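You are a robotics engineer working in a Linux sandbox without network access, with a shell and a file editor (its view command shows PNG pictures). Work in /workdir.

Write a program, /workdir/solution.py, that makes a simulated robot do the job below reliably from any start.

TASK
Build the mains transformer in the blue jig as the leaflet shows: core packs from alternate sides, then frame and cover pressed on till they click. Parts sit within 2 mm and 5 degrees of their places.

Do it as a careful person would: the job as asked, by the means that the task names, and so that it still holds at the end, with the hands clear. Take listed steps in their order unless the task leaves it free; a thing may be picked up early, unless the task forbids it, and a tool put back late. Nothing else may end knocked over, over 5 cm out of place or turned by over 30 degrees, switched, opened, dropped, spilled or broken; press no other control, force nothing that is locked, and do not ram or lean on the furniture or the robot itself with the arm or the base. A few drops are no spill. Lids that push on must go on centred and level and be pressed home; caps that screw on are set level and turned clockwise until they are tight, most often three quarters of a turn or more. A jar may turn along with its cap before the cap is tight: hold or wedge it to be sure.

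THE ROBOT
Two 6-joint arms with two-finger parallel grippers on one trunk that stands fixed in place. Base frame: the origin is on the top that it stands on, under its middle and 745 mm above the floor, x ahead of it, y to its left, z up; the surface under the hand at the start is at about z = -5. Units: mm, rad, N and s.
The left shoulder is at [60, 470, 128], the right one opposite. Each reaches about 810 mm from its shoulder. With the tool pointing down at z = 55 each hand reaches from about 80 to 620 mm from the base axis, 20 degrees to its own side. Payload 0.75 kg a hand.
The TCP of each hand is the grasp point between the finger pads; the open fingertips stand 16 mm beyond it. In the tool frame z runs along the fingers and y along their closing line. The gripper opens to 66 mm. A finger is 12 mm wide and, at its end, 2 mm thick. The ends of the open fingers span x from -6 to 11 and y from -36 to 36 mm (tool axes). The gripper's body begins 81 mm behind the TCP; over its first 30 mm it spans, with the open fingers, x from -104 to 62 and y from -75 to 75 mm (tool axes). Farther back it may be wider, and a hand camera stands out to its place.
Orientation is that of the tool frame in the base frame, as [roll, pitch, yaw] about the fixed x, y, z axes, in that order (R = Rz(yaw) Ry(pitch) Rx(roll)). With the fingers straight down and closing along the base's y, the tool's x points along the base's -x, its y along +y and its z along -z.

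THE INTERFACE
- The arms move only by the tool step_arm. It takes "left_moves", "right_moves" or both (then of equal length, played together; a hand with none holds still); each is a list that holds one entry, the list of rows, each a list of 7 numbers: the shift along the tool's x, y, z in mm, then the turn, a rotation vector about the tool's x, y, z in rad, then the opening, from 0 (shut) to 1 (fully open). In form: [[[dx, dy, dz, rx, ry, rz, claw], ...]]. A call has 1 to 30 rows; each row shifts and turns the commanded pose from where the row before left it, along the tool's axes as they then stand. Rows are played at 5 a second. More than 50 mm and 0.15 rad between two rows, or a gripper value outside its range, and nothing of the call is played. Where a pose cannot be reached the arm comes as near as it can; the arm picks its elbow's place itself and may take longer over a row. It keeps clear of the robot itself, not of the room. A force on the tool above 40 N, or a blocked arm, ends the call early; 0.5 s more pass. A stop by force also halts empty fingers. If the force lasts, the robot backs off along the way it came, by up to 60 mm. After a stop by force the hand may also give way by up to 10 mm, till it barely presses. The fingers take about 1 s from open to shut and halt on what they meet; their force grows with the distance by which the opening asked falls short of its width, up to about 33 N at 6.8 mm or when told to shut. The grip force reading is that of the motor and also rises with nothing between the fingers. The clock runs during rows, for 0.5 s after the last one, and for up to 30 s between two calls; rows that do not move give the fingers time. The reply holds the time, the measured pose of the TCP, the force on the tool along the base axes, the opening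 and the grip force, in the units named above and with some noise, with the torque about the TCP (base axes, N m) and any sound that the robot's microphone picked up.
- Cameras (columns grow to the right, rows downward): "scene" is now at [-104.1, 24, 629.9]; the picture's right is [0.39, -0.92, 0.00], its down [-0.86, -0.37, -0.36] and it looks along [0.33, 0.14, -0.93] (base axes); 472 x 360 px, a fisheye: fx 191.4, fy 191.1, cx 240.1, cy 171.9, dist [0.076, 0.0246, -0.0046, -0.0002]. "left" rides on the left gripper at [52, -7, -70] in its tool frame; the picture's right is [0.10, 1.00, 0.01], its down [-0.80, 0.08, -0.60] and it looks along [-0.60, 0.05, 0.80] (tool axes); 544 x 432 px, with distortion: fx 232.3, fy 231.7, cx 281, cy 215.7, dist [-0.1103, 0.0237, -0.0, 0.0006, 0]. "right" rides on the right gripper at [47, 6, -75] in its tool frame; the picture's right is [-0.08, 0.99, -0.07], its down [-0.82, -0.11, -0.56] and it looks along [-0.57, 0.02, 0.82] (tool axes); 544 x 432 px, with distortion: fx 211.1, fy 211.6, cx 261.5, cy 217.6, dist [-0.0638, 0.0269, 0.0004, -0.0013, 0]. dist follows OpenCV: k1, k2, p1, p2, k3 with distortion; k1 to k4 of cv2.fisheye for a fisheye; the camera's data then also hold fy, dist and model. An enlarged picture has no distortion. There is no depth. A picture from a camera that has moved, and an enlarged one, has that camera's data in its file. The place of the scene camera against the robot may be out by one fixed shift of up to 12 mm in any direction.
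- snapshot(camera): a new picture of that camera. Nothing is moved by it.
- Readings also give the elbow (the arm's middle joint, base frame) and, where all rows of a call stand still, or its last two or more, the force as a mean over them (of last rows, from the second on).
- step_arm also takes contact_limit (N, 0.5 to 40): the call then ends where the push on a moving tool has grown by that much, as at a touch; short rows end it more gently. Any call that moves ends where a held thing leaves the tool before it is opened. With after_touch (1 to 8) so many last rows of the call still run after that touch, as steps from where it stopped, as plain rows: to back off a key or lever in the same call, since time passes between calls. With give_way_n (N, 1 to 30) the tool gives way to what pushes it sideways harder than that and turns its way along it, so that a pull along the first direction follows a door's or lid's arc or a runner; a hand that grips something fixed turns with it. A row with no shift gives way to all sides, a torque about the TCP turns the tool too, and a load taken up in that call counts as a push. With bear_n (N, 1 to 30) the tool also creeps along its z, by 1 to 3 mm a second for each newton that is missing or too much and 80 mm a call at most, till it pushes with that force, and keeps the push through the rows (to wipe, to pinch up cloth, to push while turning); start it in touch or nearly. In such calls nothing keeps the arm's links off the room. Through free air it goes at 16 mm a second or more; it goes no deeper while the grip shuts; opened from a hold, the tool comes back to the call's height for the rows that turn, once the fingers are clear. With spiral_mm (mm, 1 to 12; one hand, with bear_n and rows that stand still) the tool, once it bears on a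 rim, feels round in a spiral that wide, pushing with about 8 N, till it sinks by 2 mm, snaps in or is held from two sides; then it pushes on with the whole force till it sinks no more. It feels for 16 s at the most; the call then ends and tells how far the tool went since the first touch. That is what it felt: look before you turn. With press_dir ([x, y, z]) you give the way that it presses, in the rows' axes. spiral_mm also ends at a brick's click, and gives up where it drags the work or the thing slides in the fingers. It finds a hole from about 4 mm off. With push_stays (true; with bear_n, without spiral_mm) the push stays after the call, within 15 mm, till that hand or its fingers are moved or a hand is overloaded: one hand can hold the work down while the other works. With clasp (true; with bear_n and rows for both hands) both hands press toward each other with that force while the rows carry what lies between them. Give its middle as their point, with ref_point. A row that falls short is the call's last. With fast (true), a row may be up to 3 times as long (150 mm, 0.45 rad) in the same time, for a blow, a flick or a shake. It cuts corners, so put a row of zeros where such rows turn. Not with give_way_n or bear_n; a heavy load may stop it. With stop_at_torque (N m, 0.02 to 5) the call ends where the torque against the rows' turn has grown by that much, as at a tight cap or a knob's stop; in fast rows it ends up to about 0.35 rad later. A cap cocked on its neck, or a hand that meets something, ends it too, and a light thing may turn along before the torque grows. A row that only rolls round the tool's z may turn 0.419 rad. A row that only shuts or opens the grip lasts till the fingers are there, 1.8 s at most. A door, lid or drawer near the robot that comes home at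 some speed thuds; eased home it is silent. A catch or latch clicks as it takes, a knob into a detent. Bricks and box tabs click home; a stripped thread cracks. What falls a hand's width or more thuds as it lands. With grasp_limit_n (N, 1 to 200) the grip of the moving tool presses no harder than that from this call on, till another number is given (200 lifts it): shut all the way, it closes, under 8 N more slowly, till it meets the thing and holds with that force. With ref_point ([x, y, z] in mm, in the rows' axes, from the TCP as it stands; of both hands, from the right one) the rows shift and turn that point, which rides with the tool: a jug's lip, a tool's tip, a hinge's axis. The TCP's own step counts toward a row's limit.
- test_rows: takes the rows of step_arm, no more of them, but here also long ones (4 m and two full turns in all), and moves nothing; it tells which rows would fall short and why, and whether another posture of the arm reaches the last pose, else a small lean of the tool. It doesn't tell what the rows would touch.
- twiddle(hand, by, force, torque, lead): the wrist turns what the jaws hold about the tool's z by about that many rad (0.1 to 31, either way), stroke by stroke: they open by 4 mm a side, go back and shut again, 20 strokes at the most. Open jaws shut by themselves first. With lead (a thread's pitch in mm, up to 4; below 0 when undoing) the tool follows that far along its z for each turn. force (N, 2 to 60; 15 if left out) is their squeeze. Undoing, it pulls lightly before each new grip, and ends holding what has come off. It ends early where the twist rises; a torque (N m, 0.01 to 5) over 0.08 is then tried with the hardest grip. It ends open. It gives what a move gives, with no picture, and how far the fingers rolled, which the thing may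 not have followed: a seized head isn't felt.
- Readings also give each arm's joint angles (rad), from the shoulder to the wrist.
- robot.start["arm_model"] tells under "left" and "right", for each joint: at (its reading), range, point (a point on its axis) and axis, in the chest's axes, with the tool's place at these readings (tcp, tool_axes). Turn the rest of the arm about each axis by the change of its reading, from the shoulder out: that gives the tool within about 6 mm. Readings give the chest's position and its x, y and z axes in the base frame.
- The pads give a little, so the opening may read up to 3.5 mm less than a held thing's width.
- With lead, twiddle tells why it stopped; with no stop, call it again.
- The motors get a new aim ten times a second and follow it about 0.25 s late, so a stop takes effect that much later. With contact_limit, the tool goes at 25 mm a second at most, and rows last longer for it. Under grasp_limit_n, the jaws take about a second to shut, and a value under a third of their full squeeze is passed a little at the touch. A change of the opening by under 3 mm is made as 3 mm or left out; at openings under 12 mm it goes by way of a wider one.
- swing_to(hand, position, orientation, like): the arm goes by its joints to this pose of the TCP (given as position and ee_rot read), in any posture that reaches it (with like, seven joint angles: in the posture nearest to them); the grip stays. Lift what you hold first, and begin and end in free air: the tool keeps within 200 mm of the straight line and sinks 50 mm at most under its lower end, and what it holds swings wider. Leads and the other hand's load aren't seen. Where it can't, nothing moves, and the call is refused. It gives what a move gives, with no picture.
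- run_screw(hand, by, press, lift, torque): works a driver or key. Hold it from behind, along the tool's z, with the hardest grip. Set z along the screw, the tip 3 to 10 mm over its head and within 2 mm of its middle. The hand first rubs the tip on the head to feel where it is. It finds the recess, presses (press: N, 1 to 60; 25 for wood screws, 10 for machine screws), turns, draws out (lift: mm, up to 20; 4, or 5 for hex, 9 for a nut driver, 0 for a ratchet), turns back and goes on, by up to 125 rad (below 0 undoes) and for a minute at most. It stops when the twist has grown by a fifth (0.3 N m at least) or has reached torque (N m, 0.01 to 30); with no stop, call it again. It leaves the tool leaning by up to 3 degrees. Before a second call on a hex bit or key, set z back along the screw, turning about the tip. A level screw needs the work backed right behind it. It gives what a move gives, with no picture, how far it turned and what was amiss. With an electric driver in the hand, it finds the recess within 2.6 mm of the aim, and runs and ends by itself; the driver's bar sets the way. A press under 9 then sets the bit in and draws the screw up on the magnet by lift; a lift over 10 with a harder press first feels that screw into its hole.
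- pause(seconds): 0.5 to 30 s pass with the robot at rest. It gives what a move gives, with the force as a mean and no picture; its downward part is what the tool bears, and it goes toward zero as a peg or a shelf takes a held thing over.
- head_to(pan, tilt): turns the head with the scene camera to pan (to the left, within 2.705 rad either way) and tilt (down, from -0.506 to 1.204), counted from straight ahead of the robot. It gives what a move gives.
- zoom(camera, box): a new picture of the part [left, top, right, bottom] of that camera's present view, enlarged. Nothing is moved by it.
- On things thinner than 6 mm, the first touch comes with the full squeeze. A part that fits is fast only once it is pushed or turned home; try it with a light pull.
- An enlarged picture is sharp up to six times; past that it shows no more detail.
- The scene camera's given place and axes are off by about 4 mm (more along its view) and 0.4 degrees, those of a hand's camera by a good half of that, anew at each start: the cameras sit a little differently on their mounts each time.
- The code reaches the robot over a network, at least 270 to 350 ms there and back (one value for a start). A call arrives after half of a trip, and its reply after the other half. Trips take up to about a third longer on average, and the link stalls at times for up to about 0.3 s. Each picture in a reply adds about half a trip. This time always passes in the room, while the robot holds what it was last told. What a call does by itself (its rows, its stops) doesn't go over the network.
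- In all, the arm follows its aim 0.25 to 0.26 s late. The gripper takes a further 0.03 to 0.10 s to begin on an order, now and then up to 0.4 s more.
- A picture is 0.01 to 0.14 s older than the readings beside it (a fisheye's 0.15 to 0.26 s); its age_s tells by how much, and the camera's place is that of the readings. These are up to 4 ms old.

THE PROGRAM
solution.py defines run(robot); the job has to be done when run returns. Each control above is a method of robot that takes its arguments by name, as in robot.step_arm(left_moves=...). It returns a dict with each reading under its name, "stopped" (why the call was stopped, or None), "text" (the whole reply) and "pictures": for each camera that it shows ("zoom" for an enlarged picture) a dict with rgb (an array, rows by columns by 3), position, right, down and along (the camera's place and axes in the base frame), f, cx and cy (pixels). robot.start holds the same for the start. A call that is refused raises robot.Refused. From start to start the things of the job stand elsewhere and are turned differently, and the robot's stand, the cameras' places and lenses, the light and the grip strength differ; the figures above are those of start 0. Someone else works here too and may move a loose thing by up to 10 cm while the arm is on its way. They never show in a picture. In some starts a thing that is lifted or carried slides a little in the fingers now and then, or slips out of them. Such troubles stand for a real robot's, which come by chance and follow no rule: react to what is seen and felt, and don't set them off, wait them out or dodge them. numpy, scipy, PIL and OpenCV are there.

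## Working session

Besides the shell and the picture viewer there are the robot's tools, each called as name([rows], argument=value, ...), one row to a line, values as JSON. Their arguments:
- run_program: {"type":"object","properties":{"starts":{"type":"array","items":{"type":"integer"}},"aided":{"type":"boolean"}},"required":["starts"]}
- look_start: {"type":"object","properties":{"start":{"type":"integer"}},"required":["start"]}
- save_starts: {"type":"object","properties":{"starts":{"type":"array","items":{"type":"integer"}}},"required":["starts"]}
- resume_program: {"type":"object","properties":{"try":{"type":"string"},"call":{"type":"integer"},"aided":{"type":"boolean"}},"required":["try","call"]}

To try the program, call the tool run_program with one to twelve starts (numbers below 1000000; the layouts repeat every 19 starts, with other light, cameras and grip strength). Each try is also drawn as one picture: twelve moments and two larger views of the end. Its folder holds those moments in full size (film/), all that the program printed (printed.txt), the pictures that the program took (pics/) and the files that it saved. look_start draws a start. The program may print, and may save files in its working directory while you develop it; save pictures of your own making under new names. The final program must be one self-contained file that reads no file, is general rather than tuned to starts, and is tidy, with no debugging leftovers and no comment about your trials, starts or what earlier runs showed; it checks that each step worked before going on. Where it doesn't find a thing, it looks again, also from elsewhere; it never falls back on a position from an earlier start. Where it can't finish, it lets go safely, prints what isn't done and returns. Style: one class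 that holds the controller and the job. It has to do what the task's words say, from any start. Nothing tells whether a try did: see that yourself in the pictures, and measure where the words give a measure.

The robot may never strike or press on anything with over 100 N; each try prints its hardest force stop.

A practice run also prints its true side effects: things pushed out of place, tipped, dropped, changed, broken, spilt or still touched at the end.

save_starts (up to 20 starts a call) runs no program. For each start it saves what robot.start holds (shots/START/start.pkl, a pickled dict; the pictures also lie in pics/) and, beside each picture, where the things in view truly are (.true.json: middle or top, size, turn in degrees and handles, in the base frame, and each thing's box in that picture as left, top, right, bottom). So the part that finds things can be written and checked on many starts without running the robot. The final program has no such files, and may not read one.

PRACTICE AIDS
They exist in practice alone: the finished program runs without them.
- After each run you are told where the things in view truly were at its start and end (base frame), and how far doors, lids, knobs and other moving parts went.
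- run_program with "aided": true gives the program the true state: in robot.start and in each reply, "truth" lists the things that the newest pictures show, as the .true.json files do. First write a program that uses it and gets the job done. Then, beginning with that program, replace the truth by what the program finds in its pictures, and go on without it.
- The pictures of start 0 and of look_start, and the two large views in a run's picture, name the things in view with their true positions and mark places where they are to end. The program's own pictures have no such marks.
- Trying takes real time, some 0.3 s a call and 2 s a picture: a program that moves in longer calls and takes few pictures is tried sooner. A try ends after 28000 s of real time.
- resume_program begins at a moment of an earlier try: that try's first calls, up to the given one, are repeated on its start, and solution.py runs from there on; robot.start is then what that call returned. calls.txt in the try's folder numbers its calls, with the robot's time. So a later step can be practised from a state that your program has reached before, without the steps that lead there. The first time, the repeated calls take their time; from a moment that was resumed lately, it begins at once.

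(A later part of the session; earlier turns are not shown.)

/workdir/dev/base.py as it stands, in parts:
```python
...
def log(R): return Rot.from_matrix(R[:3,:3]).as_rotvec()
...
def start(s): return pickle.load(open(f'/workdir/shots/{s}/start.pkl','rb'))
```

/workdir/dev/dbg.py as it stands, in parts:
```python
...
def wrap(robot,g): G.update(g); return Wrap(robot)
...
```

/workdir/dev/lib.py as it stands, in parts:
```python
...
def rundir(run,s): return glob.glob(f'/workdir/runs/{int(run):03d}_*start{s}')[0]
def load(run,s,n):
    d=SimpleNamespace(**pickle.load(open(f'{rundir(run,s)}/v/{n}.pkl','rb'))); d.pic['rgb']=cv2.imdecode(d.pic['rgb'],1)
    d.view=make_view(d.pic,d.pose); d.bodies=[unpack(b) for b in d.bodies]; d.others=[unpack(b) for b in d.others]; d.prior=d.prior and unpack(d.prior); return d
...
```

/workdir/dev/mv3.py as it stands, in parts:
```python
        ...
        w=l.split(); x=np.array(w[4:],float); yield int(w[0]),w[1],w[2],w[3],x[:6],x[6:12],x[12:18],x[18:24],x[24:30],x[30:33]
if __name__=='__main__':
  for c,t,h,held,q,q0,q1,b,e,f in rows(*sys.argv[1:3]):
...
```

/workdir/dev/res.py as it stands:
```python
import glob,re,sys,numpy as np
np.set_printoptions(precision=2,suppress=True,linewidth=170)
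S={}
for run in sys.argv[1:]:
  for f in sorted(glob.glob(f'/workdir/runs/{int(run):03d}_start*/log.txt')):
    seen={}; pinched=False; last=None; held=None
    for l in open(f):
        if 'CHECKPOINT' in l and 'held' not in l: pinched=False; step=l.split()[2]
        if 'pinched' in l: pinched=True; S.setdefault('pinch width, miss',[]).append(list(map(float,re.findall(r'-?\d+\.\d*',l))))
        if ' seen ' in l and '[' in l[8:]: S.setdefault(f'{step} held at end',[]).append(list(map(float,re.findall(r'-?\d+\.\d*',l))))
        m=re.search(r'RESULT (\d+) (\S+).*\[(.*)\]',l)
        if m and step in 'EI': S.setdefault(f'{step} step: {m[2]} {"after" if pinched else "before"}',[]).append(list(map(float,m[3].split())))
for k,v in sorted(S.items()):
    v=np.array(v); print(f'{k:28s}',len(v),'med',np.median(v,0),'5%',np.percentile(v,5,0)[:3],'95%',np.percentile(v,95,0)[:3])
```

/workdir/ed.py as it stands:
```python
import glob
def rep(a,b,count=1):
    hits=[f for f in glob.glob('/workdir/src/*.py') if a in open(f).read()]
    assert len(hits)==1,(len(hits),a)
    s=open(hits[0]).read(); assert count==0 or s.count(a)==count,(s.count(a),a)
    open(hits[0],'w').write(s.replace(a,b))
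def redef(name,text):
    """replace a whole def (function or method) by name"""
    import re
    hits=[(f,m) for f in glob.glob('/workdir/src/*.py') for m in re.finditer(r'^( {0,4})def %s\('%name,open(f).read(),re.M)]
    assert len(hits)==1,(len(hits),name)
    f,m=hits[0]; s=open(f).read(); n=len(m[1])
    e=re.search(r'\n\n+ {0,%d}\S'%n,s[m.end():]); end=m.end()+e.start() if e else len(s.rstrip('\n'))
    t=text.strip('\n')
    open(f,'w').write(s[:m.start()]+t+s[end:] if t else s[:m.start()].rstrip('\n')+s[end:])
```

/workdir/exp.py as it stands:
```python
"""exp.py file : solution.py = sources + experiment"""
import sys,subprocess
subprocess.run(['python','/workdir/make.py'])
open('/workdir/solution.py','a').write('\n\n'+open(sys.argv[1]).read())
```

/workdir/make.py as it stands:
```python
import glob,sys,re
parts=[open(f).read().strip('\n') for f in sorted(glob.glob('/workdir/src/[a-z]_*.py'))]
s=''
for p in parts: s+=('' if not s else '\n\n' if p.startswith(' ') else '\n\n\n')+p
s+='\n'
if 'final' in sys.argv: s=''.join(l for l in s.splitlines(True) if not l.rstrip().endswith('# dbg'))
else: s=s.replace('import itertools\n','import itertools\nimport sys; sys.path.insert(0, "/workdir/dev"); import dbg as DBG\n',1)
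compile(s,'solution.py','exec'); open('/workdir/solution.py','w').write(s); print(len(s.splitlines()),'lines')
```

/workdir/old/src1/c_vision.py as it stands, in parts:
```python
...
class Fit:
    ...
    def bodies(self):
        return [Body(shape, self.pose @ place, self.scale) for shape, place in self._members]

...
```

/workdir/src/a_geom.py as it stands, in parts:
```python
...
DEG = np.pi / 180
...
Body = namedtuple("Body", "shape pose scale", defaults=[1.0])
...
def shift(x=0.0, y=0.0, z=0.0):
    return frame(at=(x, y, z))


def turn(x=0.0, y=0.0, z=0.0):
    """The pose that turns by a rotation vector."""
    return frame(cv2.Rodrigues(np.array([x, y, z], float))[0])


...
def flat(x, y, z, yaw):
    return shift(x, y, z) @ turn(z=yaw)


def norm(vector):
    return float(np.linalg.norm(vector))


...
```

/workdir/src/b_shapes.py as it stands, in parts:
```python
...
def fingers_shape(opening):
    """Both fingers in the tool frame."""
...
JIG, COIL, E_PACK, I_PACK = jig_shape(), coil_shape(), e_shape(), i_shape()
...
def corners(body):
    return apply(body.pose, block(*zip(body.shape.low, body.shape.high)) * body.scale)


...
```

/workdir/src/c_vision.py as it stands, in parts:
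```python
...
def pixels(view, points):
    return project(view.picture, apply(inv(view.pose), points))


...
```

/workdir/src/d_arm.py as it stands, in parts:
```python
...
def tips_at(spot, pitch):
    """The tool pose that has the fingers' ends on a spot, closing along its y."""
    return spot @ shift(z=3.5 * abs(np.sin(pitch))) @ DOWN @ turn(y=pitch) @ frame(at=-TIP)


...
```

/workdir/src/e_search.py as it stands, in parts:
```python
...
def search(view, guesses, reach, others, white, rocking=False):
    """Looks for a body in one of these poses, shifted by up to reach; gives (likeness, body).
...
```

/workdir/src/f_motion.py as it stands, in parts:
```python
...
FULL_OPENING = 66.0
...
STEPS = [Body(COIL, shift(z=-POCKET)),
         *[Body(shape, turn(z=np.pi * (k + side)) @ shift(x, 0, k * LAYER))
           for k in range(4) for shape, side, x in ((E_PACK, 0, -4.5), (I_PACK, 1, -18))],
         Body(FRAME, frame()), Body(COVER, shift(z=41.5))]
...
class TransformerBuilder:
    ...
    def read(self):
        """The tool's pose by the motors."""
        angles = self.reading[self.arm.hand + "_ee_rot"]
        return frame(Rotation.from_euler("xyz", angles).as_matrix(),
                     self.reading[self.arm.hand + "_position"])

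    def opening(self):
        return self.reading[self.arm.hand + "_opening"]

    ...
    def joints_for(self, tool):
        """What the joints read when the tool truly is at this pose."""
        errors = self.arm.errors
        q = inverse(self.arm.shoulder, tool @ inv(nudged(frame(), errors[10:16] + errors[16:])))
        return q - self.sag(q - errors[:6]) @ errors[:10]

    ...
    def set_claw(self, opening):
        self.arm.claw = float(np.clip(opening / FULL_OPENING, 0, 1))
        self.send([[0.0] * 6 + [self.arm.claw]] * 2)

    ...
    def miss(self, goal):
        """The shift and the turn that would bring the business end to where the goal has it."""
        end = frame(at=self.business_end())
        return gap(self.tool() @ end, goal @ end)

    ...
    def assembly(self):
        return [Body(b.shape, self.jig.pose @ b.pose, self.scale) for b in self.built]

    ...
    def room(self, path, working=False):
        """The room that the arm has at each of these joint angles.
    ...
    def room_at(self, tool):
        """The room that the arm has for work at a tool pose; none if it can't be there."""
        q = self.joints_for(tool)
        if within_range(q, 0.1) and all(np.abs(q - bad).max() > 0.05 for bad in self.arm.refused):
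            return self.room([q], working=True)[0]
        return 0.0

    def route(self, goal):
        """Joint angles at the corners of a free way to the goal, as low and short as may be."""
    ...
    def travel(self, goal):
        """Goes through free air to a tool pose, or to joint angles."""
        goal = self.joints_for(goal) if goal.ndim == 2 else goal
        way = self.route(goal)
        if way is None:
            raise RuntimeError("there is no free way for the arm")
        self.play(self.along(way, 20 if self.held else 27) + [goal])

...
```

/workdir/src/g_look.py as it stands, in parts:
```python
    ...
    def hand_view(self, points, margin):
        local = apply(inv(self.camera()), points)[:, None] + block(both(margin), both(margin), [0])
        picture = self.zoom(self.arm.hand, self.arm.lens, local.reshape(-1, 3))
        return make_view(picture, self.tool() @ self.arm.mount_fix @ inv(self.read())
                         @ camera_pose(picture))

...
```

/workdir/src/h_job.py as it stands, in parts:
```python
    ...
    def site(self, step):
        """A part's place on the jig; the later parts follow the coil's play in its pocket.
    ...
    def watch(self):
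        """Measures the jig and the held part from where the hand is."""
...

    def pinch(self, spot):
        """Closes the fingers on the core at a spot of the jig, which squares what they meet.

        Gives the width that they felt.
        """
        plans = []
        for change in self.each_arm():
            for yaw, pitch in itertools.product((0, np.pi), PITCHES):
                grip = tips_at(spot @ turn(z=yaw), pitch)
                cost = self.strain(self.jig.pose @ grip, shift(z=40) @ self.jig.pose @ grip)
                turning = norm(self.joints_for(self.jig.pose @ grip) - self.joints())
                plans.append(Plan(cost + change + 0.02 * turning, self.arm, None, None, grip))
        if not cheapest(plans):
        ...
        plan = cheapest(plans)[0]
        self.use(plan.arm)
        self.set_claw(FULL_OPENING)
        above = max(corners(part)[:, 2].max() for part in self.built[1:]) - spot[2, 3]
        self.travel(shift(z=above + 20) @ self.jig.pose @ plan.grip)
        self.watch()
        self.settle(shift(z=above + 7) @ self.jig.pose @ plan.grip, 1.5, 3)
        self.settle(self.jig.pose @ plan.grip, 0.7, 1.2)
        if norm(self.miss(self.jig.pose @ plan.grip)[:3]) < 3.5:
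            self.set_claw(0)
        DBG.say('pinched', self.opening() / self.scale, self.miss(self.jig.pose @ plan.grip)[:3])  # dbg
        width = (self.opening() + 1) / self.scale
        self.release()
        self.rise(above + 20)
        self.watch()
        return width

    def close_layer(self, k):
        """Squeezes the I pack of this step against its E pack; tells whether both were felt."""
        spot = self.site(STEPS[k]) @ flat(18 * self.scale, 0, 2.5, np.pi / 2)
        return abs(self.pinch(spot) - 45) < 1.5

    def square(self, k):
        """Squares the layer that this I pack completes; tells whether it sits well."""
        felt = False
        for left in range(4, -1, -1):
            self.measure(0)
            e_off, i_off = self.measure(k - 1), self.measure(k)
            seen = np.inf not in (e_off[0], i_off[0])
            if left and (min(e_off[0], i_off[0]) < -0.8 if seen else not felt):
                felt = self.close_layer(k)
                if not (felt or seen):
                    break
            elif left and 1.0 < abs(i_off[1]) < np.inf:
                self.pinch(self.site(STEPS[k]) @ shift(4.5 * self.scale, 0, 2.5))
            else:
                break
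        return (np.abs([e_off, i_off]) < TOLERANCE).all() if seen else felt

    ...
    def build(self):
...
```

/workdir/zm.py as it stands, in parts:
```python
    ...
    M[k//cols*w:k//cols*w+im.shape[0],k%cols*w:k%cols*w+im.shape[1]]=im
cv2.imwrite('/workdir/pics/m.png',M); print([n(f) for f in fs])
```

```bash
cd /workdir && python - <<'E'
from ed import *
rep('''    def pinch(self, spot):
        """Closes the fingers on the core at a spot of the jig, which squares what they meet.

        Gives the width that they felt.
        """''','''    def pinch(self, spot, opening=0.0):
        """Closes the fingers on the core at a spot of the jig, which squares what they meet.

        Gives the width that they felt.
        """''')
rep('''        if norm(self.miss(self.jig.pose @ plan.grip)[:3]) < 3.5:
            self.set_claw(0)''','''        if norm(self.miss(self.jig.pose @ plan.grip)[:3]) < 3.5:
            self.set_claw(opening)''')
redef('close_layer','''
    def close_layer(self, k, tight=True):
        """Pushes the I pack of this step up to its E pack; tells whether both were felt.

        Packs that are squeezed tight may spring apart, so a hair's gap is better.
        """
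        spot = self.site(STEPS[k]) @ flat(18 * self.scale, 0, 2.5, np.pi / 2)
        return abs(self.pinch(spot, 0 if tight else 45 * self.scale + 0.4) - 45) < 1.5 and tight
''')
rep('''                felt = self.close_layer(k)
''','''                felt = self.close_layer(k, tight=not seen)
''')
rep('((E_PACK, 0, -4.5), (I_PACK, 1, -18))','((E_PACK, 0, -4.5), (I_PACK, 1, -18.4))')
rep('flat(18 * self.scale, 0, 2.5, np.pi / 2)','flat(18.3 * self.scale, 0, 2.5, np.pi / 2)')
E
cat > dev/x8.py <<'E'
def run(robot):
    """leaves one I pack out and takes pictures of the core from all round"""
    seed = int(abs(robot.start['pictures']['scene']['rgb'][:40].sum()))
    robot = DBG.wrap(robot, globals())
    skip = int(np.random.default_rng(seed).choice([2, 2, 4, 6]))
    DBG.say('SKIP', skip)
    class Skipper(TransformerBuilder):
        def advance(self):
            if self.checked == skip:
                self.built.append(Body(I_PACK, self.site(STEPS[skip]), self.scale)); self.checked += 1
                return True
            done = super().advance()
            if done and self.checked in (5, 9):
                for az in range(0, 360, 45):
                    for out, pitch in itertools.product((90, 70, 50), (0, 0.3, -0.3)):
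                        tool = tips_at(self.jig.pose @ turn(z=az * DEG) @ shift(-out, 0, 28), pitch)
                        if self.room_at(tool) > 8 and self.room([self.joints_for(tool)])[0] > 8 and self.route(self.joints_for(tool)):
                            self.set_claw(FULL_OPENING); self.travel(tool); self.watch()
                            core = self.assembly()
                            view = self.hand_view(np.concatenate([corners(b) for b in core]), 25)
                            DBG.view(f'core {az} {out} {pitch} {self.checked}', view, core, [self.jig, Body(fingers_shape(self.opening()), self.tool())], skip)
                            break
            return done
    Skipper(robot).build()
E
python exp.py dev/x8.py
```

```text
2263 lines
```

run_program(starts=[112,113,114,115,116,117,118,119,120,121,122,123], aided=true)

```text
start 112: the program ran to its end; ended at 1637 s after 858 calls; force stops 0; side effects: none; picture: runs/044_start112/film.png
truly, at the start (base frame, mm): mains coil middle [380.0, -76.0, 25.0], turned 86.0 degrees; e-shaped core pack middle [-7.0, -332.0, 14.0], turned -68.0 degrees; straight core pack middle [154.0, 70.0, 14.0], turned 135.0 degrees; e-shaped core pack middle [17.0, -244.0, 14.0], turned -153.0 degrees; straight core pack middle [217.0, 132.0, 14.0], turned 135.0 degrees; e-shaped core pack middle [-109.0, -294.0, 14.0], turned 71.0 degrees; straight core pack middle [112.0, 112.0, 14.0], turned 135.0 degrees; e-shaped core pack middle [-81.0, -211.0, 14.0], turned 71.0 degrees; straight core pack middle [175.0, 174.0, 14.0], turned 135.0 degrees; clamp frame middle [342.0, 118.0, 14.0], turned -94.0 degrees; terminal cover middle [92.0, -10.0, 4.0], turned 135.0 degrees; short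 pack rest middle [164.0, 122.0, 3.0], turned 45.0 degrees
truly, at the end (base frame, mm): mains coil middle [103.0, -141.0, 47.0], turned 57.0 degrees; e-shaped core pack middle [106.0, -137.0, 56.0], turned -123.0 degrees; straight core pack middle [93.0, -157.0, 56.0], turned 57.0 degrees; straight core pack middle [175.0, 174.0, 14.0], turned 135.0 degrees; clamp frame middle [103.0, -141.0, 46.0], turned -123.0 degrees; terminal cover middle [103.0, -141.0, 78.0], turned -123.0 degrees
Mishap in step 10: the frame would not go home.
Mishap in step 10: the frame would not go home.
The transformer is built; the frame and the cover have clicked.

start 113: the program ran to its end; ended at 1325 s after 694 calls; force stops 0; side effects: none; picture: runs/044_start113/film.png
truly, at the start (base frame, mm): mains coil middle [19.0, -202.0, 24.0], turned 129.0 degrees; e-shaped core pack middle [-78.0, -308.0, 14.0], turned 59.0 degrees; straight core pack middle [251.0, 6.0, 15.0], turned 127.0 degrees; e-shaped core pack middle [-32.0, -232.0, 14.0], turned 59.0 degrees; straight core pack middle [320.0, 57.0, 15.0], turned 127.0 degrees; e-shaped core pack middle [-158.0, -260.0, 14.0], turned 59.0 degrees; straight core pack middle [224.0, 32.0, 15.0], turned -62.0 degrees; e-shaped core pack middle [-102.0, -195.0, 14.0], turned -130.0 degrees; straight core pack middle [282.0, 118.0, 15.0], turned 45.0 degrees; clamp frame middle [97.0, 115.0, 14.0], turned -161.0 degrees; terminal cover middle [74.0, 303.0, 4.0], turned 118.0 degrees; short pack rest middle [268.0, 55.0, 4.0], turned 37.0 degrees
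truly, at the end (base frame, mm): mains coil middle [118.0, -81.0, 45.0], turned 52.0 degrees; straight core pack middle [129.0, -66.0, 30.0], turned -128.0 degrees; straight core pack middle [321.0, 57.0, 15.0], turned 127.0 degrees; e-shaped core pack middle [121.0, -77.0, 53.0], turned -128.0 degrees; straight core pack middle [129.0, -66.0, 45.0], turned 52.0 degrees; straight core pack middle [108.0, -94.0, 53.0], turned 52.0 degrees; clamp frame middle [118.0, -81.0, 43.0], turned 52.0 degrees; terminal cover middle [118.0, -81.0, 74.0], turned -128.0 degrees
Mishap in step 6: the fingers did not close on the E pack.
The transformer is built; the frame and the cover have clicked.

start 114: the program ran to its end; ended at 1454 s after 738 calls; force stops 0; side effects: none; picture: runs/044_start114/film.png
truly, at the start (base frame, mm): mains coil middle [337.0, 232.0, 23.0], turned 157.0 degrees; e-shaped core pack middle [-100.0, -210.0, 13.0], turned 28.0 degrees; straight core pack middle [241.0, 66.0, 13.0], turned 152.0 degrees; e-shaped core pack middle [-21.0, -169.0, 13.0], turned 28.0 degrees; straight core pack middle [306.0, 115.0, 13.0], turned 123.0 degrees; e-shaped core pack middle [-143.0, -128.0, 13.0], turned 28.0 degrees; straight core pack middle [200.0, 116.0, 13.0], turned 123.0 degrees; e-shaped core pack middle [-75.0, -79.0, 13.0], turned -104.0 degrees; straight core pack middle [282.0, 155.0, 13.0], turned -83.0 degrees; clamp frame middle [125.0, -189.0, 13.0], turned 32.0 degrees; terminal cover middle [243.0, 409.0, 3.0], turned 55.0 degrees; short pack rest middle [253.0, 116.0, 2.0], turned 33.0 degrees
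truly, at the end (base frame, mm): mains coil middle [109.0, -25.0, 45.0], turned 45.0 degrees; straight core pack middle [121.0, -11.0, 29.0], turned -135.0 degrees; e-shaped core pack middle [105.0, -28.0, 45.0], turned 45.0 degrees; straight core pack middle [306.0, 115.0, 13.0], turned 123.0 degrees; straight core pack middle [122.0, -12.0, 45.0], turned 45.0 degrees; e-shaped core pack middle [112.0, -21.0, 53.0], turned -135.0 degrees; straight core pack middle [96.0, -37.0, 53.0], turned 45.0 degrees; clamp frame middle [109.0, -25.0, 43.0], turned 45.0 degrees; terminal cover middle [109.0, -25.0, 74.0], turned -136.0 degrees
The transformer is built; the frame and the cover have clicked.

start 115: the program crashed; ended at 668 s after 361 calls; force stops 0; side effects: none; picture: runs/044_start115/film.png
truly, at the start (base frame, mm): mains coil middle [265.0, 99.0, 29.0], turned 98.0 degrees; e-shaped core pack middle [96.0, 307.0, 18.0], turned -179.0 degrees; straight core pack middle [64.0, -188.0, 17.0], turned 55.0 degrees; e-shaped core pack middle [20.0, 302.0, 18.0], turned 3.0 degrees; straight core pack middle [138.0, -239.0, 17.0], turned 55.0 degrees; e-shaped core pack middle [92.0, 222.0, 18.0], turned -141.0 degrees; straight core pack middle [88.0, -146.0, 17.0], turned -80.0 degrees; e-shaped core pack middle [11.0, 215.0, 18.0], turned -50.0 degrees; straight core pack middle [162.0, -199.0, 17.0], turned -51.0 degrees; clamp frame middle [176.0, 298.0, 19.0], turned 99.0 degrees; terminal cover middle [231.0, -1.0, 8.0], turned -41.0 degrees; short pack rest middle [118.0, -189.0, 6.0], turned -35.0 degrees; long pack rest middle [55.0, 261.0, 7.0], turned -179.0 degrees
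truly, at the end (base frame, mm): mains coil middle [101.0, 45.0, 52.0], turned 91.0 degrees; e-shaped core pack middle [97.0, 306.0, 18.0], turned -179.0 degrees; straight core pack middle [64.0, -188.0, 17.0], turned 55.0 degrees; e-shaped core pack middle [20.0, 302.0, 18.0], turned 3.0 degrees; straight core pack middle [102.0, 25.0, 44.0], turned 91.0 degrees; e-shaped core pack middle [101.0, 49.0, 44.0], turned -88.0 degrees; straight core pack middle [88.0, -146.0, 17.0], turned -80.0 degrees; straight core pack middle [162.0, -199.0, 17.0], turned -51.0 degrees; clamp frame middle [176.0, 298.0, 19.0], turned 99.0 degrees; terminal cover middle [231.0, -1.0, 8.0], turned -41.0 degrees; long pack rest middle [55.0, 261.0, 7.0], turned -179.0 degrees; leaflet middle [-247.0, 15.0, 140.0], turned 93.0 degrees
Mishap in step 6: stopped in row 7 (left hand): the held thing left the tool; the commanded pose is now the measured one.
Traceback (most recent call last):
  File "solution.py", line 2289, in run
    Skipper(robot).build()
    ~~~~~~~~~~~~~~~~~~~~^^
  File "solution.py", line 2251, in build
    self.persist(self.advance, 30)
    ~~~~~~~~~~~~^^^^^^^^^^^^^^^^^^
  File "solution.py", line 2234, in persist
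    self.recover()
    ~~~~~~~~~~~~^^
  File "solution.py", line 2171, in recover
    self.look_for(self.lost.shape, spot, LEANING)
    ~~~~~~~~~~~~~^^^^^^^^^^^^^^^^^^^^^^^^^^^^^^^^
  File "solution.py", line 1595, in look_for
    if shape.name not in self.missing() or (k >= len(close) and self.parts(shape)):
                         ~~~~~~~~~~~~^^
  File "solution.py", line 1521, in missing
    del shapes[[shape.name for shape in shapes].index(part.shape.name)]
               ~~~~~~~~~~~~~~~~~~~~~~~~~~~~~~~~~~~~~~^^^^^^^^^^^^^^^^^
ValueError: 'I pack' is not in list

start 116: the program ran to its end; ended at 1402 s after 749 calls; force stops 0; side effects: none; picture: runs/044_start116/film.png
truly, at the start (base frame, mm): mains coil middle [21.0, 337.0, 27.0], turned -144.0 degrees; e-shaped core pack middle [-17.0, -263.0, 16.0], turned 58.0 degrees; straight core pack middle [344.0, 81.0, 16.0], turned 144.0 degrees; e-shaped core pack middle [5.0, -174.0, 16.0], turned 64.0 degrees; straight core pack middle [405.0, 151.0, 16.0], turned 55.0 degrees; e-shaped core pack middle [-113.0, -211.0, 16.0], turned 64.0 degrees; straight core pack middle [305.0, 117.0, 16.0], turned -93.0 degrees; e-shaped core pack middle [-84.0, -139.0, 16.0], turned -32.0 degrees; straight core pack middle [348.0, 188.0, 16.0], turned 144.0 degrees; clamp frame middle [122.0, 307.0, 17.0], turned 51.0 degrees; terminal cover middle [303.0, 21.0, 7.0], turned 55.0 degrees; short pack rest middle [346.0, 134.0, 6.0], turned 54.0 degrees
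truly, at the end (base frame, mm): mains coil middle [114.0, -59.0, 48.0], turned -120.0 degrees; straight core pack middle [344.0, 81.0, 16.0], turned 143.0 degrees; e-shaped core pack middle [116.0, -55.0, 41.0], turned -121.0 degrees; straight core pack middle [105.0, -75.0, 41.0], turned 60.0 degrees; e-shaped core pack middle [111.0, -63.0, 49.0], turned 60.0 degrees; straight core pack middle [123.0, -44.0, 33.0], turned 60.0 degrees; e-shaped core pack middle [116.0, -55.0, 57.0], turned -120.0 degrees; straight core pack middle [105.0, -74.0, 57.0], turned -120.0 degrees; clamp frame middle [114.0, -59.0, 46.0], turned 60.0 degrees; terminal cover middle [114.0, -59.0, 77.0], turned 60.0 degrees
The transformer is built; the frame and the cover have clicked.

start 117: the program crashed; ended at 892 s after 461 calls; force stops 0; side effects: none; picture: runs/044_start117/film.png
truly, at the start (base frame, mm): mains coil middle [218.0, 234.0, 22.0], turned 140.0 degrees; e-shaped core pack middle [504.0, 217.0, 11.0], turned 141.0 degrees; straight core pack middle [38.0, -212.0, 10.0], turned 41.0 degrees; e-shaped core pack middle [438.0, 271.0, 11.0], turned 141.0 degrees; straight core pack middle [93.0, -284.0, 10.0], turned -149.0 degrees; e-shaped core pack middle [453.0, 161.0, 11.0], turned 79.0 degrees; straight core pack middle [81.0, -175.0, 10.0], turned 41.0 degrees; e-shaped core pack middle [382.0, 202.0, 11.0], turned 52.0 degrees; straight core pack middle [137.0, -239.0, 10.0], turned 41.0 degrees; clamp frame middle [321.0, 301.0, 12.0], turned -83.0 degrees; terminal cover middle [493.0, 319.0, 1.0], turned 55.0 degrees; long pack rest middle [444.0, 208.0, 0.0], turned 141.0 degrees; short pack rest middle [88.0, -226.0,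 0.0], turned -49.0 degrees
truly, at the end (base frame, mm): mains coil middle [184.0, 24.0, 45.0], turned 59.0 degrees; e-shaped core pack middle [450.0, 201.0, 2.0], turned 146.0 degrees; e-shaped core pack middle [182.0, 20.0, 45.0], turned 59.0 degrees; straight core pack middle [93.0, -284.0, 10.0], turned -149.0 degrees; e-shaped core pack middle [182.0, 20.0, 29.0], turned 59.0 degrees; straight core pack middle [81.0, -175.0, 10.0], turned 41.0 degrees; e-shaped core pack middle [186.0, 28.0, 37.0], turned -121.0 degrees; clamp frame middle [321.0, 301.0, 12.0], turned -83.0 degrees; terminal cover middle [493.0, 319.0, 1.0], turned 55.0 degrees; long pack rest middle [446.0, 216.0, 0.0], turned 143.0 degrees
Mishap in step 8: stopped in row 14 (left hand): the held thing left the tool; the commanded pose is now the measured one.
Traceback (most recent call last):
  File "solution.py", line 2289, in run
    Skipper(robot).build()
    ~~~~~~~~~~~~~~~~~~~~^^
  File "solution.py", line 2251, in build
    self.persist(self.advance, 30)
    ~~~~~~~~~~~~^^^^^^^^^^^^^^^^^^
  File "solution.py", line 2234, in persist
    self.recover()
    ~~~~~~~~~~~~^^
  File "solution.py", line 2171, in recover
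    self.look_for(self.lost.shape, spot, LEANING)
    ~~~~~~~~~~~~~^^^^^^^^^^^^^^^^^^^^^^^^^^^^^^^^
  File "solution.py", line 1595, in look_for
    if shape.name not in self.missing() or (k >= len(close) and self.parts(shape)):
                         ~~~~~~~~~~~~^^
  File "solution.py", line 1521, in missing
    del shapes[[shape.name for shape in shapes].index(part.shape.name)]
               ~~~~~~~~~~~~~~~~~~~~~~~~~~~~~~~~~~~~~~^^^^^^^^^^^^^^^^^
ValueError: 'I pack' is not in list

start 118: the program ran to its end; ended at 1271 s after 696 calls; force stops 0; side effects: none; picture: runs/044_start118/film.png
truly, at the start (base frame, mm): mains coil middle [260.0, 96.0, 24.0], turned -100.0 degrees; e-shaped core pack middle [2.0, -293.0, 15.0], turned 13.0 degrees; straight core pack middle [77.0, 84.0, 15.0], turned 145.0 degrees; e-shaped core pack middle [-48.0, -223.0, 15.0], turned -110.0 degrees; straight core pack middle [126.0, 154.0, 15.0], turned 145.0 degrees; e-shaped core pack middle [-53.0, -335.0, 15.0], turned 124.0 degrees; straight core pack middle [30.0, 117.0, 15.0], turned 145.0 degrees; e-shaped core pack middle [-97.0, -266.0, 15.0], turned 93.0 degrees; straight core pack middle [79.0, 187.0, 15.0], turned 145.0 degrees; clamp frame middle [269.0, 228.0, 15.0], turned 12.0 degrees; terminal cover middle [186.0, -88.0, 5.0], turned 80.0 degrees; short pack rest middle [78.0, 136.0, 5.0], turned 55.0 degrees
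truly, at the end (base frame, mm): mains coil middle [99.0, -80.0, 44.0], turned -99.0 degrees; e-shaped core pack middle [99.0, -76.0, 37.0], turned -99.0 degrees; e-shaped core pack middle [99.0, -85.0, 30.0], turned 81.0 degrees; straight core pack middle [126.0, 154.0, 15.0], turned 145.0 degrees; e-shaped core pack middle [99.0, -76.0, 52.0], turned -99.0 degrees; straight core pack middle [96.0, -96.0, 52.0], turned -99.0 degrees; e-shaped core pack middle [99.0, -84.0, 45.0], turned 81.0 degrees; straight core pack middle [102.0, -63.0, 45.0], turned -99.0 degrees; clamp frame middle [99.0, -80.0, 43.0], turned 81.0 degrees; terminal cover middle [99.0, -80.0, 72.0], turned 81.0 degrees
The transformer is built; the frame and the cover have clicked.

start 119: the program ran to its end; ended at 1418 s after 753 calls; force stops 0; side effects: none; picture: runs/044_start119/film.png
truly, at the start (base frame, mm): mains coil middle [448.0, 331.0, 19.0], turned 3.0 degrees; e-shaped core pack middle [72.0, -297.0, 9.0], turned -71.0 degrees; straight core pack middle [248.0, 176.0, 9.0], turned 175.0 degrees; e-shaped core pack middle [151.0, -282.0, 9.0], turned 109.0 degrees; straight core pack middle [246.0, 254.0, 9.0], turned -105.0 degrees; e-shaped core pack middle [44.0, -235.0, 9.0], turned 22.0 degrees; straight core pack middle [192.0, 181.0, 9.0], turned 82.0 degrees; e-shaped core pack middle [126.0, -202.0, 9.0], turned 22.0 degrees; straight core pack middle [199.0, 265.0, 9.0], turned 175.0 degrees; clamp frame middle [221.0, -79.0, 9.0], turned -140.0 degrees; terminal cover middle [116.0, 130.0, -1.0], turned -104.0 degrees; short pack rest middle [223.0, 220.0, -2.0], turned 85.0 degrees; long pack rest middle [100.0, -262.0, -2.0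], turned 22.0 degrees
truly, at the end (base frame, mm): mains coil middle [143.0, -1.0, 41.0], turned 56.0 degrees; e-shaped core pack middle [145.0, 3.0, 49.0], turned -124.0 degrees; straight core pack middle [133.0, -16.0, 49.0], turned -124.0 degrees; straight core pack middle [245.0, 254.0, 9.0], turned -105.0 degrees; straight core pack middle [153.0, 14.0, 41.0], turned -124.0 degrees; straight core pack middle [132.0, -16.0, 33.0], turned -124.0 degrees; clamp frame middle [143.0, -1.0, 39.0], turned -124.0 degrees; terminal cover middle [143.0, -1.0, 70.0], turned 56.0 degrees; short pack rest middle [222.0, 220.0, -2.0], turned 85.0 degrees; long pack rest middle [100.0, -262.0, -2.0], turned 22.0 degrees
The transformer is built; the frame and the cover have clicked.

start 120: the program crashed; ended at 732 s after 416 calls; force stops 0; side effects: none; picture: runs/044_start120/film.png
truly, at the start (base frame, mm): mains coil middle [128.0, 197.0, 29.0], turned -57.0 degrees; e-shaped core pack middle [354.0, 418.0, 16.0], turned -136.0 degrees; straight core pack middle [109.0, 21.0, 17.0], turned -20.0 degrees; e-shaped core pack middle [290.0, 365.0, 16.0], turned 57.0 degrees; straight core pack middle [80.0, -59.0, 17.0], turned -20.0 degrees; e-shaped core pack middle [417.0, 353.0, 16.0], turned -136.0 degrees; straight core pack middle [163.0, 2.0, 17.0], turned -20.0 degrees; e-shaped core pack middle [355.0, 293.0, 16.0], turned -136.0 degrees; straight core pack middle [133.0, -78.0, 17.0], turned -20.0 degrees; clamp frame middle [-48.0, 150.0, 18.0], turned 2.0 degrees; terminal cover middle [289.0, -110.0, 7.0], turned -115.0 degrees; leaflet middle [442.0, 133.0, 136.0], turned -126.0 degrees; short pack rest middle [121.0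, -28.0, 6.0], turned -110.0 degrees; long pack rest middle [356.0, 357.0, 6.0], turned -136.0 degrees
truly, at the end (base frame, mm): mains coil middle [232.0, 179.0, 52.0], turned 56.0 degrees; e-shaped core pack middle [235.0, 184.0, 53.0], turned -123.0 degrees; e-shaped core pack middle [236.0, 183.0, 36.0], turned -124.0 degrees; straight core pack middle [80.0, -59.0, 17.0], turned -20.0 degrees; e-shaped core pack middle [310.0, 160.0, 3.0], turned -33.0 degrees; straight core pack middle [221.0, 163.0, 53.0], turned -124.0 degrees; e-shaped core pack middle [230.0, 175.0, 44.0], turned 57.0 degrees; straight core pack middle [133.0, -78.0, 17.0], turned -20.0 degrees; clamp frame middle [-48.0, 150.0, 18.0], turned 2.0 degrees; terminal cover middle [289.0, -110.0, 7.0], turned -115.0 degrees; leaflet middle [443.0, 132.0, 136.0], turned -126.0 degrees; long pack rest middle [356.0, 357.0, 6.0], turned -136.0 degrees; short pack rest middle [121.0, -29.0, 6.0], turned -110.0 degrees
Mishap in step 8: stopped in row 30 (left hand): the held thing left the tool; the commanded pose is now the measured one.
Traceback (most recent call last):
  File "solution.py", line 2289, in run
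    Skipper(robot).build()
    ~~~~~~~~~~~~~~~~~~~~^^
  File "solution.py", line 2251, in build
    self.persist(self.advance, 30)
    ~~~~~~~~~~~~^^^^^^^^^^^^^^^^^^
  File "solution.py", line 2234, in persist
    self.recover()
    ~~~~~~~~~~~~^^
  File "solution.py", line 2171, in recover
    self.look_for(self.lost.shape, spot, LEANING)
    ~~~~~~~~~~~~~^^^^^^^^^^^^^^^^^^^^^^^^^^^^^^^^
  File "solution.py", line 1595, in look_for
    if shape.name not in self.missing() or (k >= len(close) and self.parts(shape)):
                         ~~~~~~~~~~~~^^
  File "solution.py", line 1521, in missing
    del shapes[[shape.name for shape in shapes].index(part.shape.name)]
               ~~~~~~~~~~~~~~~~~~~~~~~~~~~~~~~~~~~~~~^^^^^^^^^^^^^^^^^
ValueError: 'I pack' is not in list

start 121: the program ran to its end; ended at 1522 s after 726 calls; force stops 0; side effects: none; picture: runs/044_start121/film.png
truly, at the start (base frame, mm): mains coil middle [121.0, 87.0, 18.0], turned 62.0 degrees; e-shaped core pack middle [-48.0, -262.0, 8.0], turned 72.0 degrees; straight core pack middle [286.0, 81.0, 8.0], turned -145.0 degrees; e-shaped core pack middle [-31.0, -180.0, 8.0], turned -7.0 degrees; straight core pack middle [360.0, 128.0, 8.0], turned 66.0 degrees; e-shaped core pack middle [-147.0, -231.0, 8.0], turned -8.0 degrees; straight core pack middle [257.0, 116.0, 8.0], turned 124.0 degrees; e-shaped core pack middle [-107.0, -153.0, 8.0], turned 72.0 degrees; straight core pack middle [329.0, 164.0, 8.0], turned 124.0 degrees; clamp frame middle [73.0, 144.0, 8.0], turned -169.0 degrees; terminal cover middle [216.0, 252.0, -2.0], turned -64.0 degrees; short pack rest middle [309.0, 116.0, -2.0], turned 34.0 degrees
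truly, at the end (base frame, mm): mains coil middle [83.0, -49.0, 38.0], turned 60.0 degrees; e-shaped core pack middle [85.0, -45.0, 31.0], turned -120.0 degrees; straight core pack middle [286.0, 81.0, 8.0], turned -145.0 degrees; e-shaped core pack middle [81.0, -52.0, 38.0], turned 60.0 degrees; straight core pack middle [92.0, -34.0, 38.0], turned -120.0 degrees; e-shaped core pack middle [81.0, -52.0, 23.0], turned 60.0 degrees; straight core pack middle [74.0, -63.0, 46.0], turned -120.0 degrees; e-shaped core pack middle [85.0, -45.0, 46.0], turned -120.0 degrees; straight core pack middle [91.0, -34.0, 23.0], turned 60.0 degrees; clamp frame middle [83.0, -49.0, 36.0], turned -120.0 degrees; terminal cover middle [83.0, -49.0, 66.0], turned -121.0 degrees
The transformer is built; the frame and the cover have clicked.

start 122: the program ran to its end; ended at 1167 s after 642 calls; force stops 0; side effects: none; picture: runs/044_start122/film.png
truly, at the start (base frame, mm): mains coil middle [242.0, 180.0, 20.0], turned 170.0 degrees; e-shaped core pack middle [-198.0, -282.0, 10.0], turned 167.0 degrees; straight core pack middle [252.0, -94.0, 10.0], turned 154.0 degrees; e-shaped core pack middle [-123.0, -226.0, 10.0], turned 28.0 degrees; straight core pack middle [303.0, -22.0, 10.0], turned -41.0 degrees; e-shaped core pack middle [-241.0, -187.0, 10.0], turned 28.0 degrees; straight core pack middle [202.0, -69.0, 10.0], turned 154.0 degrees; e-shaped core pack middle [-178.0, -130.0, 10.0], turned 123.0 degrees; straight core pack middle [238.0, 7.0, 10.0], turned 154.0 degrees; clamp frame middle [59.0, -284.0, 10.0], turned 61.0 degrees; terminal cover middle [138.0, -131.0, 0.0], turned 141.0 degrees; short pack rest middle [245.0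, -44.0, -1.0], turned 64.0 degrees
truly, at the end (base frame, mm): mains coil middle [34.0, -99.0, 40.0], turned -135.0 degrees; e-shaped core pack middle [37.0, -95.0, 48.0], turned -135.0 degrees; straight core pack middle [21.0, -110.0, 48.0], turned 45.0 degrees; straight core pack middle [303.0, -22.0, 10.0], turned -40.0 degrees; straight core pack middle [46.0, -87.0, 25.0], turned -135.0 degrees; straight core pack middle [46.0, -86.0, 41.0], turned -135.0 degrees; clamp frame middle [34.0, -99.0, 39.0], turned 45.0 degrees; terminal cover middle [34.0, -99.0, 69.0], turned -135.0 degrees
The transformer is built; the frame and the cover have clicked.

start 123: the program ran to its end; ended at 1310 s after 709 calls; force stops 0; side effects: none; picture: runs/044_start123/film.png
truly, at the start (base frame, mm): mains coil middle [218.0, -64.0, 29.0], turned 39.0 degrees; e-shaped core pack middle [7.0, 141.0, 17.0], turned 45.0 degrees; straight core pack middle [84.0, -248.0, 17.0], turned -64.0 degrees; e-shaped core pack middle [70.0, 205.0, 17.0], turned 45.0 degrees; straight core pack middle [8.0, -285.0, 17.0], turned -64.0 degrees; e-shaped core pack middle [-71.0, 209.0, 17.0], turned -43.0 degrees; straight core pack middle [108.0, -298.0, 17.0], turned -64.0 degrees; e-shaped core pack middle [14.0, 268.0, 17.0], turned -71.0 degrees; straight core pack middle [43.0, -343.0, 17.0], turned -64.0 degrees; clamp frame middle [285.0, -134.0, 18.0], turned 4.0 degrees; terminal cover middle [128.0, 149.0, 7.0], turned -37.0 degrees; short pack rest middle [58.0, -291.0, 6.0], turned -154.0 degrees
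truly, at the end (base frame, mm): mains coil middle [134.0, -84.0, 52.0], turned 87.0 degrees; e-shaped core pack middle [134.0, -80.0, 61.0], turned -94.0 degrees; straight core pack middle [43.0, -343.0, 17.0], turned -64.0 degrees; clamp frame middle [134.0, -84.0, 50.0], turned -93.0 degrees; terminal cover middle [134.0, -84.0, 84.0], turned -93.0 degrees; short pack rest middle [58.0, -291.0, 6.0], turned -154.0 degrees
The transformer is built; the frame and the cover have clicked.
```

```bash
cd /workdir && python dev/res.py 44; grep -h pinched runs/044_*/log.txt | cut -c1-60 | tr '\n' ';'; cat > dev/core1.py <<'E'
from lib import *
def views(s,full=9):
    out={}
    for l in open(rundir(44,s)+'/log.txt'):
        m=re.search(r'V(\d+) core (\d+) (\d+) (\S+) (\d)',l)
        if m and int(m[5])==full: out[int(m[2])]=int(m[1])
    return out
def cut(d,w):
    uv=pixels(d.view,np.concatenate([corners(b) for b in d.bodies[1:]])); c=(uv.min(0)+uv.max(0))/2; h=(uv.max(0)-uv.min(0)).max()*.58
    return cv2.warpAffine(d.pic['rgb'],np.array([[w/2/h,0,w/2-c[0]*w/2/h],[0,w/2/h,w/2-c[1]*w/2/h]]),(w,w),flags=cv2.INTER_AREA)
if __name__=='__main__':
    for s in range(112,124): print(s,re.search(r'SKIP (\d)',open(rundir(44,s)+'/log.txt').read())[1],list(views(s,5)),list(views(s)))
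    w=200; S=list(map(int,sys.argv[1:])); M=np.zeros((w*len(S),w*8,3),np.uint8)
    for r,s in enumerate(S):
        for az,n in views(s).items():
            d=load(44,s,n); im=np.clip(cut(d,w)*1.6,0,255).astype(np.uint8); cv2.putText(im,f'{s} {az} skip{d.score}',(3,12),0,.4,(255,0,0)); M[r*w:r*w+w,az//45*w:az//45*w+w]=im
    cv2.imwrite('/workdir/pics/m.png',M[...,::-1])
E
cd dev && python core1.py 112 113 114 116 118 119 123
```

```text
E held at end                45 med [ 0.01 -0.01  0.5  -0.09 -0.11  0.  ] 5% [-0.77 -0.52  0.07] 95% [0.67 0.52 0.92]
E step: E before             44 med [-0.14  0.07  0.08  0.   -0.08 -0.06] 5% [-0.87 -0.47 -0.35] 95% [0.53 0.6  0.41]
E step: coil before          141 med [ 0.2   0.15  0.3  -0.13 -0.26 -0.04] 5% [-0.49 -0.56 -0.08] 95% [1.03 0.82 0.77]
I held at end                40 med [ 0.02 -0.01  0.55  0.05 -0.09 -0.04] 5% [-0.69 -0.48 -0.9 ] 95% [0.59 0.43 1.52]
I step: E after              23 med [ 0.12 -0.04 -0.05  0.    0.33  0.13] 5% [-0.68 -0.93 -0.87] 95% [0.35 0.51 0.52]
I step: E before             32 med [-0.81 -0.21  0.16 -0.09  0.08  0.07] 5% [-1.51 -0.63 -0.23] 95% [-0.18  0.28  0.53]
I step: I after              23 med [ 0.22 -0.19  0.16 -0.03  0.05 -0.03] 5% [-0.31 -1.01 -0.25] 95% [0.8  0.94 0.79]
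I step: I before             32 med [ 0.13  0.03  0.04  0.01 -0.07 -0.06] 5% [-0.96 -0.52 -0.66] 95% [1.08 0.63 0.4 ]
I step: coil after           23 med [ 0.2  -0.07  0.48 -0.32 -0.11 -0.09] 5% [-0.63 -0.81 -0.19] 95% [1.16 0.65 1.06]
I step: coil before          32 med [ 0.15 -0.04  0.48 -0.15 -0.34 -0.09] 5% [-0.79 -0.62  0.14] 95% [1.67 0.79 0.94]
coil held at end             12 med [-0.04 -0.02  0.5   0.03 -0.06  0.04] 5% [-0.61 -0.34  0.11] 95% [0.64 0.69 1.  ]
pinch width, miss            27 med [45.54  0.05 -0.03  0.73] 5% [44.13 -0.8  -0.88] 95% [53.42  0.61  0.85]
[223] pinched 45.329 [-0.14 -0.2   0.94];[420] pinched 45.341 [ 0.23 -0.8   1.04];[435] pinched 53.424 [ 0.67 -0.   -0.14];[725] pinched 44.126 [ 0.04 -0.39  1.41];[737] pinched 44.415 [-0.97  0.39  0.3 ];[749] pinched 44.125 [-0.02 -0.03  0.73];[763] pinched 44.124 [0.25 0.25 0.61];[423] pinched 45.901 [-0.15  0.27  0.61];[550] pinched 45.890 [-0.23 -0.05  0.19];[475] pinched 46.011 [0.4  0.49 0.57];[283] pinched 45.458 [ 0.12  0.33 -0.8 ];[301] pinched 53.495 [ 0.06  0.24 -0.3 ];[357] pinched 45.529 [ 0.35 -1.17  1.53];[372] pinched 53.420 [ 0.04 -0.82  1.08];[607] pinched 45.732 [-0.46  1.39 -1.24];[278] pinched 45.539 [-0.13  0.91  1.18];[274] pinched 45.389 [0.21 0.72 0.92];[421] pinched 45.408 [ 0.39 -0.61  0.8 ];[292] pinched 45.113 [ 0.62 -0.72  0.88];[456] pinched 45.107 [-0.13  0.03  0.92];[592] pinched 45.111 [-0.37  0.35  1.16];[451] pinched 45.556 [ 0.56 -0.09  0.86];[575] pinched 45.553 [-0.94 -0.66  2.59];[224] pinched 45.713 [ 0.19 -0.09  0.04];[512] pinched 45.747 [-0.14 -0.91 -0.28];[307] pinched 45.663 [0.58 0.21 0.3 ];[567] pinched 45.671 [ 0.05 -0.1   0.16];112 4 [] [0, 45, 90, 135, 180, 225, 270, 315]
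113 4 [] [0, 90, 135, 180, 225, 270, 315]
114 4 [] [0, 90, 135, 180, 225, 315]
115 2 [0, 45, 90, 135, 225, 270, 315] []
116 6 [0, 45, 90, 135, 180, 225, 270, 315] [0, 45, 90, 135, 180, 225, 270, 315]
117 2 [0, 45, 90, 135, 180, 225, 270, 315] []
118 2 [0, 45, 90, 135, 225, 270, 315] [0, 45, 90, 135, 225, 270, 315]
119 2 [0, 90, 135, 180, 225, 270, 315] [0, 90, 135, 180, 225, 270, 315]
120 2 [0, 45, 90, 135, 180, 225, 270, 315] []
121 4 [] [0, 45, 90, 135, 180]
122 4 [] [0, 45, 90, 135, 180, 315]
123 2 [0, 45, 90, 135, 225, 270, 315] [0, 45, 90, 135, 225, 270, 315]
```

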